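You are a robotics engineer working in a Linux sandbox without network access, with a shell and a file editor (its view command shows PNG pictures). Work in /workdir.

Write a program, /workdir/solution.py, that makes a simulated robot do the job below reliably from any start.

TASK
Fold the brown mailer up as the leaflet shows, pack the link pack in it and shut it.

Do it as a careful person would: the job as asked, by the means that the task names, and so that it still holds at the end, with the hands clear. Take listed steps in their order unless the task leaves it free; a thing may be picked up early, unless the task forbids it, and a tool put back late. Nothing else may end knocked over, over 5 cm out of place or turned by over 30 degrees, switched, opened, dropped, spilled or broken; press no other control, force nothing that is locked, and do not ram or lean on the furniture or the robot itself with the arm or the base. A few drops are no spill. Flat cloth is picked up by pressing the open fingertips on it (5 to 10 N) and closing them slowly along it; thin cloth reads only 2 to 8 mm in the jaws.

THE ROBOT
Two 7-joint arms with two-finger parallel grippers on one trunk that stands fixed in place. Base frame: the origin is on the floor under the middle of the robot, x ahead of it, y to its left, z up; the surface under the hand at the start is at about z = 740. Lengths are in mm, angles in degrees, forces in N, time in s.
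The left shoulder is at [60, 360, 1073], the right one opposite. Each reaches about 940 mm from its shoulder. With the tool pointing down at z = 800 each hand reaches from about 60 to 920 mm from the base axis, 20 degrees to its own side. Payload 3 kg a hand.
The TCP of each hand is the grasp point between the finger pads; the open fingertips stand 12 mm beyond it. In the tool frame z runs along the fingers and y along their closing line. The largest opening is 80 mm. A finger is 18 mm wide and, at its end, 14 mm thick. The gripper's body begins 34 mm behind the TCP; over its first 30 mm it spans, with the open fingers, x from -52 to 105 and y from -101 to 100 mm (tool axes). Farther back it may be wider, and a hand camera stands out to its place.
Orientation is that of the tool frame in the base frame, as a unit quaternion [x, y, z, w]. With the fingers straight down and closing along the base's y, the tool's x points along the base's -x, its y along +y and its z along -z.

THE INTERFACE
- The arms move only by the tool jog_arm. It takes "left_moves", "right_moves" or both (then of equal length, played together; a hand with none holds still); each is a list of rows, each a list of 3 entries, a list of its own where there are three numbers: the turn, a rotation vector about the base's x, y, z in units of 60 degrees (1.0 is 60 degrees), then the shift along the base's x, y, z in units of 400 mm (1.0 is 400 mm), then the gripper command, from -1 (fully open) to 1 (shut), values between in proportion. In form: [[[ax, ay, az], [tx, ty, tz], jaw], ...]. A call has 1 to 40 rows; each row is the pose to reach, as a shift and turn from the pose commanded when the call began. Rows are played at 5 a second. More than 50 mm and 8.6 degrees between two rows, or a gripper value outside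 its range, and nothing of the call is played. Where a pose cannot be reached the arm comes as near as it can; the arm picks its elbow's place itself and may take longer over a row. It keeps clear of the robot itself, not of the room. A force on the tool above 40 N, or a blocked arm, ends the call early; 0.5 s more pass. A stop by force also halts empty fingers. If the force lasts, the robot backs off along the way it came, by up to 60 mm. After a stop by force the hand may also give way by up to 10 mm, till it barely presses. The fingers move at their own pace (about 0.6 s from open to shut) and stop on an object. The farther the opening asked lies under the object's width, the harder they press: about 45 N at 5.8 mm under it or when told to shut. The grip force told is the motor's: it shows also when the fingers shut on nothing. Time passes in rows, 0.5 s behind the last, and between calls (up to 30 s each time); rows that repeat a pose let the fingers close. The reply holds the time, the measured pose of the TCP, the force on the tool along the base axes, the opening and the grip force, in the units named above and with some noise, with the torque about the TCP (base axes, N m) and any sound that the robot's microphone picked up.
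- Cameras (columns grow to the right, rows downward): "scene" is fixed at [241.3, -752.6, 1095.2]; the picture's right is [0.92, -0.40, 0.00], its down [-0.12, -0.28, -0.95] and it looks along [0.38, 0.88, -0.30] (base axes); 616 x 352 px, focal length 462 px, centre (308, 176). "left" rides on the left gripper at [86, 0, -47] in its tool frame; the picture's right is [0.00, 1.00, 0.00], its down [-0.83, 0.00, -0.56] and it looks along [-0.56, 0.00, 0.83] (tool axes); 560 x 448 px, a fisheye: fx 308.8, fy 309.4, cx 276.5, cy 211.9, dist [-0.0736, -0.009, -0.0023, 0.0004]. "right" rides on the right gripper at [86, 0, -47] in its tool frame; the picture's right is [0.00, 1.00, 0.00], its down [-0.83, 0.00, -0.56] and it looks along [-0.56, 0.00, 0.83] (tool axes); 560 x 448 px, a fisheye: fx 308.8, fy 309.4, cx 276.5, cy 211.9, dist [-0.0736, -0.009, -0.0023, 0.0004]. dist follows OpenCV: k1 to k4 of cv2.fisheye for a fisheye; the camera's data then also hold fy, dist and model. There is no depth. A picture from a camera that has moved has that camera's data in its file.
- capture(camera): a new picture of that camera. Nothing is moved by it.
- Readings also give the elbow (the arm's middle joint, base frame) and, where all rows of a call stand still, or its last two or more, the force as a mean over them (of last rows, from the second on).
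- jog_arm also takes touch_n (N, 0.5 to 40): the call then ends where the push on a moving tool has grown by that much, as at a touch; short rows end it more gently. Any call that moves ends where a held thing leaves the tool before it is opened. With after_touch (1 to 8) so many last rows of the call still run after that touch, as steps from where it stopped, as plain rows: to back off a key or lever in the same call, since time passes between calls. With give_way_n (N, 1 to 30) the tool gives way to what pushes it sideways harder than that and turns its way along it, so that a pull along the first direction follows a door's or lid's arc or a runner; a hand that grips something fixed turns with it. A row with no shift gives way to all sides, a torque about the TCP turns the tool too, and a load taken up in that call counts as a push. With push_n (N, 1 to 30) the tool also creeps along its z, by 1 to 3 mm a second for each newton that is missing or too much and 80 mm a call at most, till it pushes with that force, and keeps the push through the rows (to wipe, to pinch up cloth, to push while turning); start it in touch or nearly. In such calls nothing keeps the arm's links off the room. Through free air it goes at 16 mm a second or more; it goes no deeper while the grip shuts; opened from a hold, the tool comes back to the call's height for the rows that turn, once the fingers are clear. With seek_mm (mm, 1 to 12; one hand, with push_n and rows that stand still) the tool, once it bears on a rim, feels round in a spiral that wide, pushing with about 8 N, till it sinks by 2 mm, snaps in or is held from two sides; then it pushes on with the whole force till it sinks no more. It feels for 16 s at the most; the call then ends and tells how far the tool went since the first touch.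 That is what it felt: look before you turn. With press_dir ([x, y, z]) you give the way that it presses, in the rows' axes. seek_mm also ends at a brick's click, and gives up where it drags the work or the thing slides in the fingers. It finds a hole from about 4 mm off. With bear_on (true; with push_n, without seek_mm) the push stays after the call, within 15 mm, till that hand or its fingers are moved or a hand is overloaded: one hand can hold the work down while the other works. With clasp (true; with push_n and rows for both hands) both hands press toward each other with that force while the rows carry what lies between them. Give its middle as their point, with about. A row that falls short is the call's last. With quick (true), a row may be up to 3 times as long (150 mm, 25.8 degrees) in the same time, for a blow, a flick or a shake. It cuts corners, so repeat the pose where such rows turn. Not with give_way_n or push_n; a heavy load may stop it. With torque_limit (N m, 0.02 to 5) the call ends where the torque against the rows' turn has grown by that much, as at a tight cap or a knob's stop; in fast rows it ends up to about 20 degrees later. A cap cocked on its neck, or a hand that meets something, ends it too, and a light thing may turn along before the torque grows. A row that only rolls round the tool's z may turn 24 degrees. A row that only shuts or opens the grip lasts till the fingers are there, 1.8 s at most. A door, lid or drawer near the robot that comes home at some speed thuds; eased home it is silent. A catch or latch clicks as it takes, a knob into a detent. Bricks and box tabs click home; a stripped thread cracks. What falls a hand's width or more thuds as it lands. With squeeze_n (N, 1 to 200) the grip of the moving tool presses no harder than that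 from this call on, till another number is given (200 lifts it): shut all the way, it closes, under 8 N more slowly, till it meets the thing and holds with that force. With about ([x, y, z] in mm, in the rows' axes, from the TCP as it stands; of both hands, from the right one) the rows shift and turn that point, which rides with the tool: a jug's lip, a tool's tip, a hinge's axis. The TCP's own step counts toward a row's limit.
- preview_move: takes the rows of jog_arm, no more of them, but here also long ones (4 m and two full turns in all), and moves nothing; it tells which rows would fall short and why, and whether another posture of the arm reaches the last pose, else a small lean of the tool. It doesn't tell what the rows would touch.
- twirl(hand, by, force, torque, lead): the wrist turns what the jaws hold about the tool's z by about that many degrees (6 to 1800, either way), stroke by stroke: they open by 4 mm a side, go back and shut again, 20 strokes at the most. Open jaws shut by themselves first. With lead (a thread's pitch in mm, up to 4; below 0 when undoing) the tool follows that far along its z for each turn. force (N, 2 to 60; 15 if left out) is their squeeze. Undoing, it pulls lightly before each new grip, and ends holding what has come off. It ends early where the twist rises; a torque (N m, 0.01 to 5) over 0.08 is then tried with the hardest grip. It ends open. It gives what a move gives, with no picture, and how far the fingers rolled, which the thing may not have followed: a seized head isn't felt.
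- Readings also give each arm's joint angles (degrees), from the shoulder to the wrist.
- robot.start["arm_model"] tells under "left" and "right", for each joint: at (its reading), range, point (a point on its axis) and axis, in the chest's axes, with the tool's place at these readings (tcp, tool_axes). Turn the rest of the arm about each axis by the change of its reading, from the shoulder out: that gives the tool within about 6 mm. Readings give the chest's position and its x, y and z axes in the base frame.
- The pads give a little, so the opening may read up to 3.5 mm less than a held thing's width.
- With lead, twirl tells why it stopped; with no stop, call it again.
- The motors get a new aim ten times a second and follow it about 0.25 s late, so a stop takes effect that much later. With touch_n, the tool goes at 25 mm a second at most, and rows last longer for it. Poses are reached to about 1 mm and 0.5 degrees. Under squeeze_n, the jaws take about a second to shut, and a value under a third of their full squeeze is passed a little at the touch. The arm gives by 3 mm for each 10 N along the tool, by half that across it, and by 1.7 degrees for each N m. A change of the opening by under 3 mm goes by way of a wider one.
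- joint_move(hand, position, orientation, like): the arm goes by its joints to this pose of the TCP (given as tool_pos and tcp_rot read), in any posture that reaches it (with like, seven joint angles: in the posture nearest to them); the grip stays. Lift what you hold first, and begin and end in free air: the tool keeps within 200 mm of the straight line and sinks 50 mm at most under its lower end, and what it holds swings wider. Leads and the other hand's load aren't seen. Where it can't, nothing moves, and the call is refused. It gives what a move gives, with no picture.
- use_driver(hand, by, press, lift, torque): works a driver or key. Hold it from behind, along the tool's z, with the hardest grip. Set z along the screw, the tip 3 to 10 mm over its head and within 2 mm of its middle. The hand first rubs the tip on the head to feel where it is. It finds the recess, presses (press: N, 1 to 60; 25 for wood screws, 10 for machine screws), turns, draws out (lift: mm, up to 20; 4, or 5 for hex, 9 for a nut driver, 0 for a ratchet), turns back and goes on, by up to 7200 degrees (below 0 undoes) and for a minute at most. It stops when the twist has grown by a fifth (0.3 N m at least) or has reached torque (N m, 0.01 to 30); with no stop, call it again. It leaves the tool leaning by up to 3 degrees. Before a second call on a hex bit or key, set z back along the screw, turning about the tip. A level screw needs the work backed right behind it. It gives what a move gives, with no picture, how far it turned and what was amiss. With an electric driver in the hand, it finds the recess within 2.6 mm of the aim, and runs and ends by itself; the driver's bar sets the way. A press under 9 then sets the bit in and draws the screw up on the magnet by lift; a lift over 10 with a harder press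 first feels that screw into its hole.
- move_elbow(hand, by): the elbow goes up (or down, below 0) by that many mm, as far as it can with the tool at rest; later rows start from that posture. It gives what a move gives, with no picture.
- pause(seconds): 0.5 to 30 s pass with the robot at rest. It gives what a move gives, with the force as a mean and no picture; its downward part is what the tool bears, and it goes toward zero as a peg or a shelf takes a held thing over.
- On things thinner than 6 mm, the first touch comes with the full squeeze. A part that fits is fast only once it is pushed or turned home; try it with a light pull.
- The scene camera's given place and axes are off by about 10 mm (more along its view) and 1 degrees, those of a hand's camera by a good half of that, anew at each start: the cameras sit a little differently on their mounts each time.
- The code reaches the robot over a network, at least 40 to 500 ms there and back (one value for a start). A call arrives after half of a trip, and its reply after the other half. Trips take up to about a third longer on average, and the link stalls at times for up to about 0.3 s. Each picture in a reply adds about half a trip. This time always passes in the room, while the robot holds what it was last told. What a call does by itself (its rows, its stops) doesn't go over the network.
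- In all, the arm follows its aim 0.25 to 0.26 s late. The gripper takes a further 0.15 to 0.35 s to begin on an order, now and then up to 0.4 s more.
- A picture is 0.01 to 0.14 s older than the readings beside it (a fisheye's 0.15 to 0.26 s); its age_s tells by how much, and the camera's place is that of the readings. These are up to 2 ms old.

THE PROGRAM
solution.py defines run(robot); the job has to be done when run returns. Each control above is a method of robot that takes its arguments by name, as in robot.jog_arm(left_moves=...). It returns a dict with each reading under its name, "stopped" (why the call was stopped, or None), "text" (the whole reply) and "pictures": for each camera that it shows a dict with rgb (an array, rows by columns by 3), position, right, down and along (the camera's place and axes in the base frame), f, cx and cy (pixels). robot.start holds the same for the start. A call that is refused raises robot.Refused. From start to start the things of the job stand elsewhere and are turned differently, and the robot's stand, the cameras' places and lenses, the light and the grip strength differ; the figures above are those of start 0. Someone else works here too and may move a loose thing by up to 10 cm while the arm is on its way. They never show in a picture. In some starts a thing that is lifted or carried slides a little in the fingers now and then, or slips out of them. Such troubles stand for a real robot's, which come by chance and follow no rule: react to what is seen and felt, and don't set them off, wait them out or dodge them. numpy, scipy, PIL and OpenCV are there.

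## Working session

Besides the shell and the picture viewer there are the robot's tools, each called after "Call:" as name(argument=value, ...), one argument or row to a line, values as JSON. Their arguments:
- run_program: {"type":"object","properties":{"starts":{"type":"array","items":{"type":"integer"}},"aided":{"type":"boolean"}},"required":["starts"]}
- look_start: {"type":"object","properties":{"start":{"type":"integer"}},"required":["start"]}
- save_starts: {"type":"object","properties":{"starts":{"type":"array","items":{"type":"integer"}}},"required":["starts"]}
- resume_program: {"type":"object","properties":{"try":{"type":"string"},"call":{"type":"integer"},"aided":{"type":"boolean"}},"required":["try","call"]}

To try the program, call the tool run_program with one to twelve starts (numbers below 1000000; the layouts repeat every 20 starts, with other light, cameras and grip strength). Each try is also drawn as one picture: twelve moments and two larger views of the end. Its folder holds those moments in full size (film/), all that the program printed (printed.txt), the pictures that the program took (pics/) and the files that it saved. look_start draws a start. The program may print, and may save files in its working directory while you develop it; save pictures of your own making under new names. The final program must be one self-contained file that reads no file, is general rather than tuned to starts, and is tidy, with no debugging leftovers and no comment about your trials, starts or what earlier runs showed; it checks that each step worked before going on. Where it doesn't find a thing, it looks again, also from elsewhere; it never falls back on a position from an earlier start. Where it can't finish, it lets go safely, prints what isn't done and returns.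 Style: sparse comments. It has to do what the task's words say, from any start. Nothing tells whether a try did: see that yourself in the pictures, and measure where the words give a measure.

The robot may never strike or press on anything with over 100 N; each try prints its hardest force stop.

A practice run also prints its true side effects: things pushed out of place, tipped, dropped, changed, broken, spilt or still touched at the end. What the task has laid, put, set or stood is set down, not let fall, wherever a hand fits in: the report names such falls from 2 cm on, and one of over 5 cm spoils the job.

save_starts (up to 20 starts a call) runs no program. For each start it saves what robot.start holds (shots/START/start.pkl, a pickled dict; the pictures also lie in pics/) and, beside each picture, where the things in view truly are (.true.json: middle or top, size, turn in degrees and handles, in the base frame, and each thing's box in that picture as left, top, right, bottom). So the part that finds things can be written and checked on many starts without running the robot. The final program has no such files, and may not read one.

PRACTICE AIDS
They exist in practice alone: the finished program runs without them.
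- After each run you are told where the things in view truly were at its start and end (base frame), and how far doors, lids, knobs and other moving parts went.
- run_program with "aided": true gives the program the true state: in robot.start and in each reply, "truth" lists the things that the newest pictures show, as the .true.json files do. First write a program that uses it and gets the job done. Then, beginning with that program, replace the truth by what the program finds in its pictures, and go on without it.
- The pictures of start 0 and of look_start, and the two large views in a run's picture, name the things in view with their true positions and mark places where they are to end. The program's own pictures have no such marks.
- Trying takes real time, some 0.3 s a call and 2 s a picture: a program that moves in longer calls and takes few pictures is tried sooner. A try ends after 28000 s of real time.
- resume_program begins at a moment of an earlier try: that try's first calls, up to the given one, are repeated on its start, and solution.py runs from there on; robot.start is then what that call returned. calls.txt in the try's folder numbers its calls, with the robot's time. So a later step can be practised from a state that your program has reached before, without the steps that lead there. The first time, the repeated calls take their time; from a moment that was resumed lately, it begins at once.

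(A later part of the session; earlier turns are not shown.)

```bash
cd /workdir && cat dev/dry.py && echo ------- && cat dev/dbg.py && echo ------ && cat dev/model.py && echo ----- && cat lq lg mont view clr; cat dev/play.py dev/v1.py dev/chk.py
```

```text
import sys,inspect as I,time; sys.path.insert(0,'/workdir/dev')
import os; os.environ['OMP_NUM_THREADS']=os.environ['OPENBLAS_NUM_THREADS']='1'
import model as MD, pickle, numpy as np
from scipy.spatial.transform import Rotation as Rot
LAY=pickle.load(open('/workdir/dev/layouts.pkl','rb')); LEFTY=[403,402,462,463,404,500,457,501,463,408,511,405,465,404,404,412,410,407,456,457]
NM={'front':'front wall','back':'back wall','tuck':'tuck flap'}
for h in('left','right'): NM.update({h+' outer':h+' outer wall',h+' top':h+' wall top',h+' inner':h+' inner wall',h+' wing':h+' lid wing'})
def dry(i,jit=0,upto=99,pics=None):
    G={}; exec(compile(''.join(open(f'/workdir/dev/{n}.py').read() for n in('core','eye','job')),'sol','exec'),G); Frame=G['Frame']; Pose=G['Pose']; SIDE=G['SIDE']
    L=dict(LAY[i]); start=pickle.load(open(f'/workdir/shots/{i}/start.pkl','rb')); worst={}; notes=[]; W={'step':'','calls':0}; SC=MD.Scene()
    lf=Frame(*L['leaflet']); SC.T['o:leaflet']=(lf.R,lf.c); SC.T['o:wall']=(np.eye(3),np.array([0,LEFTY[i]+112,740.]))
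    if jit:
        rng=np.random.default_rng(jit*100+i)
        for _ in range(999):
            k='mailer' if jit%2 else 'pack'; a=rng.uniform(0,6.3); N=dict(L); N[k]=tuple(np.array(L[k])+(90*np.cos(a),90*np.sin(a),rng.uniform(-20,20)))
            R=G['Room'](); R.leaflet=lf; R.pack=Frame(*N['pack']); pts=np.vstack([np.linspace(f,np.roll(f,1,0),6).reshape(-1,3) for f in G['mailer_faces'](dict(zip(('x','y','yaw'),N['mailer'])))])
            if R.gap(pts).min()>12 and N[k][0]>L['edge']+70 and N['pack'][1]<LEFTY[i]-50 and lf.local(R.pack.c)[1]<-60: L=N; break
    P=Frame(*L['pack']); SC.T['o:pack']=(P.R,P.c)
    def where():
        for f in I.stack(0):
            if f.filename=='sol' and f.lineno>NJ: return f'{f.function}:{f.lineno-NJ}'
    NJ=sum(len(open(f'/workdir/dev/{n}.py').readlines()) for n in('core','eye'))
    def note(kind,v,lim,at):
        if v<lim and v<worst.get((W['step'],kind),(1e9,))[0]: worst[W['step'],kind]=(round(float(v),1),at)
    class Fake:
        Refused=KeyError
        def __init__(s):
            s.start=start; s.q={h:np.array(start[h+'_joint angles'],float) for h in SIDE}; s.C={h:G['Chain'](h,start) for h in SIDE}; s.w=dict.fromkeys(SIDE,80.); s.cmd={}
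            for h in SIDE: s.cmd[h]=s.fk(h); SC.hand(h,*s.cmd[h],80,s.q[h])
            s.start={**start,**s.reply(None)}
        def fk(s,h): p,R,_,_=s.C[h].forward(s.q[h][None]); return p[0],Rot.from_matrix(R[0])
        def reply(s,st):
            r={'stopped':st,'text':'heard: click'}
            for h in SIDE: p,R=s.fk(h); r.update({h+'_tool_pos':p,h+'_tcp_rot':R.as_quat(),h+'_ft_force':np.zeros(3),h+'_grip_width':s.w[h]})
            return r
        def check(s,h,at,card=False):
            q=s.q[h]; C=s.C[h]; SC.hand(h,*s.fk(h),s.w[h],q); k=h[0].upper()
            m=np.minimum(q-C.low,C.high-q); note(f'{k} j{m.argmin()+1}',m.min(),4,at)
            for d,a,b in SC.dists('L','R',12)[:1]: note('LR',d,12,f'{at} {a}-{b}')
            for d,a,b in SC.dists(k,('o','t','c') if card else('o','t'),20):
                if b[0]=='t' and a[2]=='f': continue
                if b=='o:pack' and W['step']=='pack_in' and a[2]=='f': continue
                note(b if b[0]!='c' else 'card',d,{'t':4,'o':10,'c':20}[b[0]],f'{at} {a}')
        def ik(s,h,p,R,n):
            q,e=s.C[h].solve(s.q[h][None],G['posed'](p,R,0,0),n); s.q[h]=q[0]; return e[0]*300
        def jog_arm(s,**kw):
            h='left' if 'left_moves' in kw else 'right'; rows=kw[h+'_moves']; p0,R0=s.cmd[h]; at=where(); W['calls']+=1; last=np.zeros((2,3)); lp=p0
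            if 'touch_n' in kw: rows=rows[:max(1,len(rows)*6//10)]
            for j,(r,t,jaw) in enumerate(rows):
                assert np.linalg.norm(t-last[1])*400<=50 and np.degrees((Rot.from_rotvec(np.array(r)*60,degrees=True)*Rot.from_rotvec(last[0]*60,degrees=True).inv()).magnitude())<=8.6,at
                last=np.array([r,t]); s.cmd[h]=(p0+np.array(t)*400,Rot.from_rotvec(np.array(r)*60,degrees=True)*R0); s.w[h]=40*(1-jaw)
                if np.linalg.norm(s.cmd[h][0]-lp)>12 or j==len(rows)-1: lp=s.cmd[h][0]; note('short',-s.ik(h,*s.cmd[h],5),-1,at); s.check(h,at)
            if pics and at in pics[0]: s.card(); pics[1].append(SC.draw(*pics[2],c=(480,-30,830),scale=.62,W=620,H=420,text=f'{i} {at}'))
            return s.reply('as was asked' if 'touch_n' in kw else None)
        def card(s):
            st=S.state or dict(zip(('x','y','yaw'),L['mailer'])); SC.card({NM.get(k,k):v for k,v in st.items()},(st['x'],st['y']),st['yaw'])
        def joint_move(s,hand,position,orientation,like):
            a=s.q[hand]; at=where(); W['calls']+=1; s.q[hand]=np.array(like); s.cmd[hand]=(np.array(position),Rot.from_quat(orientation)); s.ik(hand,*s.cmd[hand],5); b=s.q[hand]; s.card()
            for q in np.linspace(a,b,int(abs(b-a).max()/10)+3): s.q[hand]=q; s.check(hand,'fly '+at,not A.holds[hand] and not A.holds[G['OTHER'][hand]]=='x')
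            return s.reply(None)
    def require(ok,why):
        if not ok and ('reach' in str(why)): notes.append(f'{why} {where()}')
    G['require']=require; SG=G['Sight']; SG.view=lambda s,h:None
    def look(s,e={}): s.state.update(e); return s.frame()
    SG.look=look
    def fp(s,v): s.A.room.pack=P if not W.get('in') else s.frame(); return s.A.room.pack
    SG.find_pack=fp
    def mr(room,v): room.edge=L['edge']-10; room.leaflet=lf; room.outboard['left']=LEFTY[i]+100
    st0={**dict.fromkeys(G['PANELS'],0),**dict(zip(('x','y','yaw'),L['mailer']))}
    G.update(measure_room=mr,search=lambda *a:st0,calibrate=lambda *a:st0,mismatch=lambda *a:0)
    def prise(A,h,inward,*a): A.shift(h,inward*6); A.shift(h,inward*17+(0,0,38))
    G['prise']=prise; old=G['take_front']
    def tf(A,S,h,goal,*a):
        fr=G['slide_way'](A.room,S.state,goal); rim=S.frame().local(np.vstack([np.linspace(f,np.roll(f,1,0),8).reshape(-1,3) for f in G['mailer_faces'](S.state)]))
        g=[A.room.gap(F.at(*rim)).min() for F in fr]; note('sweep',min(g),min(10,g[0]-1),f'{np.argmin(g)}/{len(g)}'); W.setdefault('st',[]).append(goal.c[:2].round().astype(int).tolist()); old(A,S,h,goal,*a)
    G['take_front']=tf; fp0=G['front_plans']
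    def fpl(A,B): r=fp0(A,B); W['plan']=r[0],len(r); return r
    G['front_plans']=fpl
    A=G['Arms'](Fake()); S=SG(A); g0=A.grip
    def grip(h,w,**kw):
        if W['step']=='pack_in' and w==0: SC.T.pop('o:pack',None); W['in']=1
        g0(h,w,**kw)
    A.grip=grip
    for _,step,*hand in G['STEPS'][:upto]:
        W['step']=step.__name__+''.join(' '+h[0] for h in hand)
        try: step(A,S,0,*hand)
        except G['Trouble'] as e: notes.append(f"{W['step']}: {e}")
    return f"== {i} {W.get('plan')} {W.get('st')} calls {W['calls']} {notes or ''}\n"+''.join(f'   {k[0]} | {k[1]} {v[0]} @{v[1]}\n' for k,v in worst.items())
if __name__=='__main__':
    from multiprocessing import Pool
    args=[(int(a.split('j')[0]),int((a+'j0').split('j')[1]),int(os.environ.get('UPTO',99))) for a in sys.argv[1:]]
    with Pool(os.cpu_count()) as p: print(''.join(p.starmap(dry,args,1)))
-------
import pickle
LOG=open('log.txt','w'); HIST=[]
def log(*a):
    LOG.write(' '.join(str(np.round(x,1).tolist()) if isinstance(x,np.ndarray) else (f'{x:.1f}' if isinstance(x,float) else str(x)) for x in a)+'\n'); LOG.flush()
def keep(r,tag):
    HIST.append({**(HIST[-1] if HIST else {}),**{k:v for k,v in r.items() if k not in('pictures','text')},'tag':tag}); pickle.dump(HIST,open('hist.pkl','wb'))
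class Spy:
    Refused=Exception
    def __init__(s,robot): s.robot=robot; s.start=robot.start; s.Refused=robot.Refused; keep(s.start,'start'); s.note(s.start)
    def note(s,r):
        for t in r.get('truth') or []: TRUTH[t['name'].replace('brown mailer ','')]=t
    def __getattr__(s,name):
        def f(**kw):
            r=getattr(s.robot,name)(**kw)
            keep({**(r if name!='preview_move' else {}),'kw':kw},name); s.note(r)
            if r.get('stopped') and 'changed by as much' not in r['stopped']: log('  STOP',len(HIST)-1,r['stopped'][:130])
            for h in SIDE:
                if abs(r.get(h+'_elbow',[0,0])[1])>405: log('  ELBOW',len(HIST)-1,h,r[h+'_elbow'])
            for l in r['text'].split('\n'):
                if name!='capture' and not l.startswith(('time','left','right','chest','truth','taken','stop','every row')): log('  text',len(HIST)-1,l[:200])
            return r
        return f
TRUTH={}
def angles(): return ' '.join(f"{''.join(w[0] for w in k.split()) if 'wing' not in k else k[0]+'W'}={v['now']:.0f}" for k,v in sorted(TRUTH.items()) if 'now' in v and abs(v['now'])>1.4)
def show(A,tag,B=None,*hs):
    m=TRUTH.get('brown mailer',{}); o=[]
    for h in hs: o+=[h[0],B.local(A.point(h)).round(1),'err',B.R.inv().apply(A.place(h)-A.cmd[h].p),'F',B.R.inv().apply(A.force(h)),'w',A.width(h)]
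    log(len(HIST)-1,tag,*o,'|',angles(),'|',m.get('centre'),m.get('yaw'),m.get('tilt'))
def true_frame():
    m=TRUTH['brown mailer']; return Frame(m['centre'][0],m['centre'][1],m['yaw'])
------
"""Offline geometric model (mm, table top z=740): two arms + blank. Kinematics and distances only."""
import numpy as np, mujoco, pickle, cv2
from scipy.spatial.transform import Rotation as Rot
from scipy.spatial import ConvexHull
AM=pickle.load(open('/workdir/shots/0/start.pkl','rb'))['arm_model']
CH=np.array([0,0,1073.1])
def fk(h,q):
    m=AM[h]; R=np.eye(3); t=np.zeros(3); ax=[];pt=[];T=[]
    for a,p,q0,qi in zip(m['axis'],m['point'],m['at'],q):
        a=np.array(a)/np.linalg.norm(a);p=np.array(p)
        ax.append(R@a);pt.append(R@p+t+CH)
        r=Rot.from_rotvec(a*np.radians(qi-q0)).as_matrix()
        t=t+R@(p-r@p); R=R@r; T.append((R,t+CH))
    return R@np.array(m['tcp'])+t+CH,Rot.from_matrix(R@np.array(m['tool_axes']).T),np.array(ax),np.array(pt),T
def ik(h,p,R,q,it=60):
    q=np.array(q,float); lo,hi=np.array(AM[h]['range']).T; mid=(lo+hi)/2; half=(hi-lo)/2
    for _ in range(it):
        pp,RR,ax,pt,_=fk(h,q)
        e=np.r_[(p-pp)/300,(R*RR.inv()).as_rotvec()]
        n=np.linalg.norm(e)
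        if n<1e-4: break
        if n>0.2: e*=0.2/n
        J=np.vstack([np.cross(ax,pp-pt).T/300,ax.T]); W=np.diag(1/(1+20*np.abs((q-mid)/half)**12))
        q=np.clip(q+np.degrees(W@J.T@np.linalg.solve(J@W@J.T+1e-4*np.eye(6),e)),lo,hi)
    return q,n
def prism(poly): return np.array([(x,y,z) for x,y in poly for z in(-1.5,1.5)],float)
def mir(P,s): return [(s*x,y) for x,y in P]
def rect(a,b,c,d): return [(a,c),(b,c),(b,d),(a,d)]
PAN={'base':(None,None,None,rect(-83.3,83.3,-51.5,51.5)),
 'front wall':('base',(0,-51.5),(-1,0),rect(-80,80,-99.5,-51.5)),
 'back wall':('base',(0,51.5),(1,0),rect(-80,80,51.5,99.4)),
 'lid':('back wall',(0,99.4),(1,0),rect(-72,72,99.4,199)),
 'tuck flap':('lid',(0,199),(1,0),[(-67,199),(67,199),(67,221),(64,231),(57,238),(47,241),(-47,241),(-57,238),(-64,231),(-67,221)])}
for n,s in(('left',-1),('right',1)):
    E=[(80,54.3),(123,54.3),(127,58),(127,81),(103,95),(80,97)]
    PAN[n+' back ear']=('back wall',(s*80,76),(0,-s),mir(E,s))
    PAN[n+' front ear']=('front wall',(s*80,-76),(0,-s),[(x,-y) for x,y in mir(E,s)])
    PAN[n+' outer wall']=('base',(s*83.3,0),(0,-s),mir(rect(83.3,131.3,-53,53),s))
    PAN[n+' wall top']=(n+' outer wall',(s*131.3,0),(0,-s),mir(rect(131.3,138.1,-49,49),s))
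    PAN[n+' inner wall']=(n+' wall top',(s*138.1,0),(0,-s),mir([(138.1,-49),(184,-46),(184,46),(138.1,49)],s))
    PAN[n+' lid wing']=('lid',(s*72,148),(0,-s),mir([(72,102),(80,104),(92,113),(103,128),(111,143),(111,179),(72,191)],s))
def box(x0,x1,y0,y1,z0,z1): return np.array([(x,y,z) for x in(x0,x1) for y in(y0,y1) for z in(z0,z1)],float)
def cyl(a,b,r,r2=None):
    a,b=np.array(a,float),np.array(b,float); d=(b-a)/np.linalg.norm(b-a); u=np.cross(d,[.3,.5,.81]); u/=np.linalg.norm(u); v=np.cross(d,u)
    t=np.linspace(0,2*np.pi,14)[:-1]; c=np.outer(np.cos(t),u)+np.outer(np.sin(t),v)
    return np.vstack([a+c*r,b+c*(r2 or r)])
HAND={'body':np.vstack([box(-19,19,-96,95,-34,-35),box(-22,22,-102,101,-44,-45),box(-27,27,-100,98,-90,-100),box(-15,15,-100,100,-110,-122),cyl((0,0,-92),(0,0,-107),32)]),
 'bbox':box(-52,-24,-19,19,-78,-43),
 'cam':Rot.from_euler('y',-34,degrees=True).apply(box(-11,11,-12,12,-22,0))+(86,0,-47),
 'stalk':cyl((92,0,-62),(30,0,-100),7),
 'l7':cyl((0,0,-107),(0,0,-160),45),
 'bulge':np.vstack([box(10,50,-40,-20,-158,-112),box(45,70,-75,-50,-145,-115)])}
FING=np.vstack([box(-9,9,0,14,-5,12.3),box(-10.5,10.5,0,26,-40,-28)])
def link_shapes(h):
    m=AM[h]; P=np.array(m['point']); A=np.array(m['axis']); tcp=np.array(m['tcp']); up=-np.array(m['tool_axes'][2])
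    f=P[4]-P[3]; f/=np.linalg.norm(f); s=A[5]
    return {'l6a':(5,cyl(tcp+up*160,tcp+up*262,48)),'l6b':(5,cyl(P[5]-s*50,P[5]+s*30,50)),
      'l5':(4,np.vstack([cyl(P[5]+s*25,P[5]+s*115,52,42),cyl(P[4]-f*200+s*10,P[4]-f*190+s*10,55)])),
      'l4':(3,cyl(P[3],P[4]-f*200,65,58)),'el':(3,cyl(P[3]-A[3]*85,P[3]+A[3]*85,60)),'up':(2,cyl(P[0],P[2],62))}
LS={h:link_shapes(h) for h in AM}
SH={}
for n,v in PAN.items(): SH['c:'+n]=prism(v[3])
SH['c:pack']=box(-47.5,47.5,-26,26,-15,15)
SH['o:leaflet']=np.array([(x,y,z) for x in(-210,210) for y,z in((0,0),(190,0),(190,262))],float); SH['o:pack']=box(-47.5,47.5,-26,26,0,30); SH['o:wall']=box(0,1200,0,50,0,900)
SH['t:table']=box(0,1000,-900,600,700,740)
for h in AM:
    for n,v in HAND.items(): SH[h[0].upper()+':'+n]=v
    SH[h[0].upper()+':f+']=FING; SH[h[0].upper()+':f-']=FING*(1,-1,1)
    for n,(i,v) in LS[h].items(): SH[h[0].upper()+':'+n]=v
NAMES=list(SH); IDX={n:i for i,n in enumerate(NAMES)}
xml='<mujoco><asset>'+''.join(f'<mesh name="m{i}" vertex="{" ".join(map(str,(SH[n]/1000).ravel()))}"/>' for i,n in enumerate(NAMES))+'</asset><worldbody>'+''.join(f'<body mocap="true"><geom type="mesh" mesh="m{i}"/></body>' for i in range(len(NAMES)))+'</worldbody></mujoco>'
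M=mujoco.MjModel.from_xml_string(xml); D=mujoco.MjData(M)
FACES={n:ConvexHull(v) for n,v in SH.items()}
def card_T(ang,R0=np.eye(3),t0=np.array([0,0,741.5])):
    T={'base':(R0,t0)}
    for n,(par,pv,ax,_) in PAN.items():
        if par:
            r=Rot.from_rotvec(np.array([*ax,0])*np.radians(ang.get(n,0))).as_matrix(); p=np.array([*pv,0.]); R,t=T[par]
            T[n]=(R@r,t+R@(p-r@p))
    return T
def expand(a):
    K={'fw':['front wall'],'bw':['back wall'],'lid':['lid'],'tf':['tuck flap']}
    for k,n in dict(fe='front ear',be='back ear',ow='outer wall',wt='wall top',iw='inner wall',W='lid wing').items():
        K['l'+k]=['left '+n];K['r'+k]=['right '+n];K[k]=['left '+n,'right '+n]
    return {n:v for k,v in a.items() for n in K.get(k,[k])}
def exact(A,B):
    from scipy.optimize import nnls
    c=A.mean(0); X=np.c_[(A-c).T,-(B-c).T]; W=1e4
    E=np.zeros((2,X.shape[1])); E[0,:len(A)]=W; E[1,len(A):]=W
    x=nnls(np.vstack([X,E]),np.r_[0,0,0,W,W],maxiter=2000)[0]
    return float(np.linalg.norm(X@x))
class Scene:
    def __init__(s): s.T={'t:table':(np.eye(3),np.zeros(3))}
    def card(s,ang,c=(470,0),yaw=90,R=None,z=741.5):
        for n,v in card_T(expand(ang),Rot.from_euler('z',yaw,degrees=True).as_matrix() if R is None else R,np.array([c[0],c[1],z])).items(): s.T['c:'+n]=v
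< truncated lines 220-285 >
... in sorted(glob.glob(run+'/'+pat)) if '/000_' not in x and not x.endswith('json')]
if len(sys.argv)>5: f=eval('f['+sys.argv[5]+']')
crop=eval(sys.argv[6]) if len(sys.argv)>6 else None
im=[cv2.imread(x) for x in f]
if crop: im=[i[crop[1]:crop[3],crop[0]:crop[2]] for i in im]
H=max(i.shape[0] for i in im); W=max(i.shape[1] for i in im); out=[]
for x,i in zip(f,im):
    o=np.zeros((H,W,3),np.uint8); o[:i.shape[0],:i.shape[1]]=np.clip(i*min(2,230/np.percentile(i,99)),0,255)
    o=cv2.resize(o,None,fx=sc,fy=sc,interpolation=cv2.INTER_AREA if sc<1 else cv2.INTER_CUBIC); cv2.putText(o,os.path.basename(x)[:-4],(3,14),0,.5,(0,255,255),1); out.append(o)
while len(out)%cols: out.append(out[0]*0)
cv2.imwrite('/workdir/dev/t.png',np.vstack([np.hstack(out[i:i+cols]) for i in range(0,len(out),cols)]))
print(run,len(f))
#!/usr/bin/env python3
# view RUN|- calls 'az,el;az,el' cols [scale]
import sys,glob; sys.path.insert(0,'/workdir/dev')
from model import *
run=sorted(glob.glob('/workdir/runs/*'))[-1] if sys.argv[1]=='-' else glob.glob('/workdir/runs/'+sys.argv[1]+'*')[0]
H=pickle.load(open(run+'/hist.pkl','rb')); want=[int(x)%len(H) for x in sys.argv[2].split(',')]; ang={}; out=[]
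for i,r in enumerate(H):
    if i in want:
        S=from_hist(r,ang); c=S.T['c:base'][1]+(0,0,45)
        print(i,'LR',S.dists('L','R',60)[:2],[d for d in S.dists(('L','R'),'c',3)])
        for v in sys.argv[3].split(';'): out.append(S.draw(*eval(v),c=c,scale=float(sys.argv[5]) if len(sys.argv)>5 else 1.3,W=400,H=320,text=str(i)))
    else: ang.update({t['name'].replace('brown mailer ',''):t['now'] for t in r.get('truth',[]) if 'now' in t})
grid(out,int(sys.argv[4]))
#!/usr/bin/env python3
# clr RUN|- [lim] [from] [to]: closest hand-hand and non-finger hand-card/table approaches, also along the rows
import sys,glob; sys.path.insert(0,'/workdir/dev')
from model import *
run=sorted(glob.glob('/workdir/runs/*'))[-1] if sys.argv[1]=='-' else glob.glob('/workdir/runs/'+sys.argv[1]+'*')[0]
lim=float(sys.argv[2]) if len(sys.argv)>2 else 15
lo=int(sys.argv[3]) if len(sys.argv)>3 else 0; hi=int(sys.argv[4]) if len(sys.argv)>4 else 9999
H=pickle.load(open(run+'/hist.pkl','rb')); ang={}; best={}
def note(S,i,card=True):
    for d,a,b in S.dists('L','R',lim)+[x for x in S.dists(('L','R'),('c','t') if card else 't',lim/2) if x[1][2]!='f']:
        if d<best.get((a,b),(99,))[0]: best[a,b]=(d,i)
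for i,r in enumerate(H):
    if lo<=i<=hi and i and r['tag']=='jog_arm' and 'kw' in r:
        o=H[i-1]
        for h in AM:
            rows=r['kw'].get(h+'_moves') or []; q=o[h+'_joint angles']
            far=max([np.linalg.norm(w[1])*400 for w in rows]+[0])>60
            for w in rows[:-1] if far else []:
                p=np.array(o[h+'_tool_pos'])+np.array(w[1])*400; R=Rot.from_rotvec(np.array(w[0])*60,degrees=True)*Rot.from_quat(o[h+'_tcp_rot'])
                q,e=ik(h,p,R,q,15); S.hand(h,p,R,40*(1-w[2]),q); note(S,i-.5)
    S=from_hist(r,ang)
    if lo<=i<=hi: note(S,i)
print('; '.join(f'{i}:{a}-{b.replace("c:","")} {d}' for (a,b),(d,i) in sorted(best.items(),key=lambda x:x[1][1])))
import sys,pickle; sys.path.insert(0,'/workdir/dev')
from chk import load
G=load('eye','job'); globals().update(G); np.set_printoptions(precision=1,suppress=True,linewidth=200)
start=pickle.load(open('/workdir/shots/0/start.pkl','rb')); C={h:Chain(h,start) for h in SIDE}; room=Room()
def show(h,way,tag=''):
    c,t=C[h].posture(way,room); print(tag,h,round(c,2),t[0].round(),t[-1].round(),'elbow',C[h].forward(t)[3][:,3,1].round()[[0,-1]])
import sys,time,pickle; sys.path.insert(0,'/workdir/dev')
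from chk import load
G=load('eye'); globals().update(G); np.set_printoptions(precision=2,suppress=True,linewidth=200)
def pix(v,rays):
    p=v.picture; r=np.hypot(rays[:,0],rays[:,1])+1e-9; a=np.arctan2(r,rays[:,2]); d=a*np.polyval([*p['dist'][::-1],1],a*a)
    return np.c_[p['f']*d*rays[:,0]/r+p['cx'],p['fy']*d*rays[:,1]/r+p['cy']]
def overlay(v,thing,state,sc=1):
    im=cv2.resize(np.clip(v.picture['rgb'][:,:,::-1]*1.4,0,255).astype(np.uint8),None,fx=sc,fy=sc,interpolation=cv2.INTER_CUBIC); place,R=v.eye(); F=FACES[thing](state)
    for f in F[::2] if thing=='card' else F:
        q=np.vstack([np.linspace(a,b,8) for a,b in zip(f,np.roll(f,-1,0))]); cv2.polylines(im,[np.round(((pix(v,(q-place)@R)+.5)*sc-.5)*16).astype(np.int32)],True,(255,255,255),1,cv2.LINE_AA,4)
    rays,kind=getattr(v,thing); e=v.misfit(thing,F)
    for (x,y),k,d in zip(pix(v,rays)*sc,kind,e):
        if k==0 or abs(d)>1: cv2.circle(im,(int(x),int(y)),1 if abs(d)<2 else 2,(0,255,0) if abs(d)<2 else (0,0,255) if k==0 else (0,255,255),-1)
    return im
if __name__=='__main__':
  ims=[]; pts=[]
  for s in (0,8,11,15):
    P=pickle.load(open(f'/workdir/runs/049_start{s}/views.pkl','rb')); t0=time.time()
    C={h:Camera(r['pictures'][h]) for h,r in P[:2]}; V=[View(C[h],r['pictures'][h]) for h,r in P]; t1=time.time()
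    st=search('card',V[:2],{}); t2=time.time(); print(s,'search',vec(*st.values()),mismatch('card',V[:2],st))
    st=calibrate(V,st); t3=time.time(); T={t['name']:t for h,r in P for t in r['truth']}
    print('  cal',vec(*st.values()),T['brown mailer']['centre'],T['brown mailer']['yaw'],round(mismatch('card',V,st),3),[c.mount for c in C.values()],vec(t1-t0,t2-t1,t3-t2))
    print('  single',*[vec(*fit('card',[v],st,dict(x=10,y=10,yaw=5))[0].values())-vec(*st.values()) for v in V])
    k=search('pack',V[:2],{}); print('  pack',vec(*k.values()),T['link pack']['centre'],T['link pack']['yaw'],mismatch('pack',V[:2],k))
    B=Frame(*st.values())
    for v in V[2:]:
        rays,kind=v.card; pts.append(np.c_[B.local(v.on_table(rays[kind==0],1.5))[:,:2],v.misfit('card',mailer_faces(st))[kind==0]])
    ims+=[overlay(V[3],'card',st)]
  pts=np.vstack(pts); im=np.zeros((896,560,3),np.uint8); f=lambda P:np.round(np.c_[abs(P[:,0])*2.6+10,(243-P[:,1])*2.6]*16).astype(np.int32)
  for n,v in PANELS.items(): cv2.polylines(im,[f(np.array(v[3]))],True,(110,110,110),1,cv2.LINE_AA,4)
  for (x,y),e in zip(f(pts)//16,pts[:,2]):
    if x<560 and 0<=y<896: im[y,x]=(0,255,0) if abs(e)<.7 else (0,0,255) if e>0 else (255,200,0)
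  cv2.imwrite('/workdir/dev/t.png',np.hstack([np.vstack(ims[:2]),im]))
import sys; sys.path.insert(0,'/workdir/dev')
from model import *
def load(*names):
    G={}
    for n in ('core',)+names: exec(open(f'/workdir/dev/{n}.py').read(),G)
    return G
Q={'left':[6,-27,-2,154,-1,53,6],'right':[6,-27,-2,154,-1,53,6]}
def put(S,G,h,q,reset=False):
    R=G['turn'](*q[1:4])
    if reset:
        Q[h]=G['HOME'][h]; az=q.az+G['wound'](h,q)-G['twist'](h,q); p0=np.array([430,330*G['SIDE'][h],1020.])
        for k in np.linspace(0,1,12): Q[h],e=ik(h,p0+(q.p-p0)*k,G['turn'](180+(az-180)*k,q.lean*k,q.cant*k),Q[h])
    Q[h],e=ik(h,q.p,R,Q[h]); S.hand(h,q.p,R,q.w,Q[h]); return e
def report(S,tag,lim=15):
    print(tag,[(d,a,b) for d,a,b in S.dists('L','R',lim+15)[:2]],[(d,a,b[2:]) for d,a,b in S.dists(('L','R'),('c','t'),lim/2) if a[2]!='f'][:4])
```

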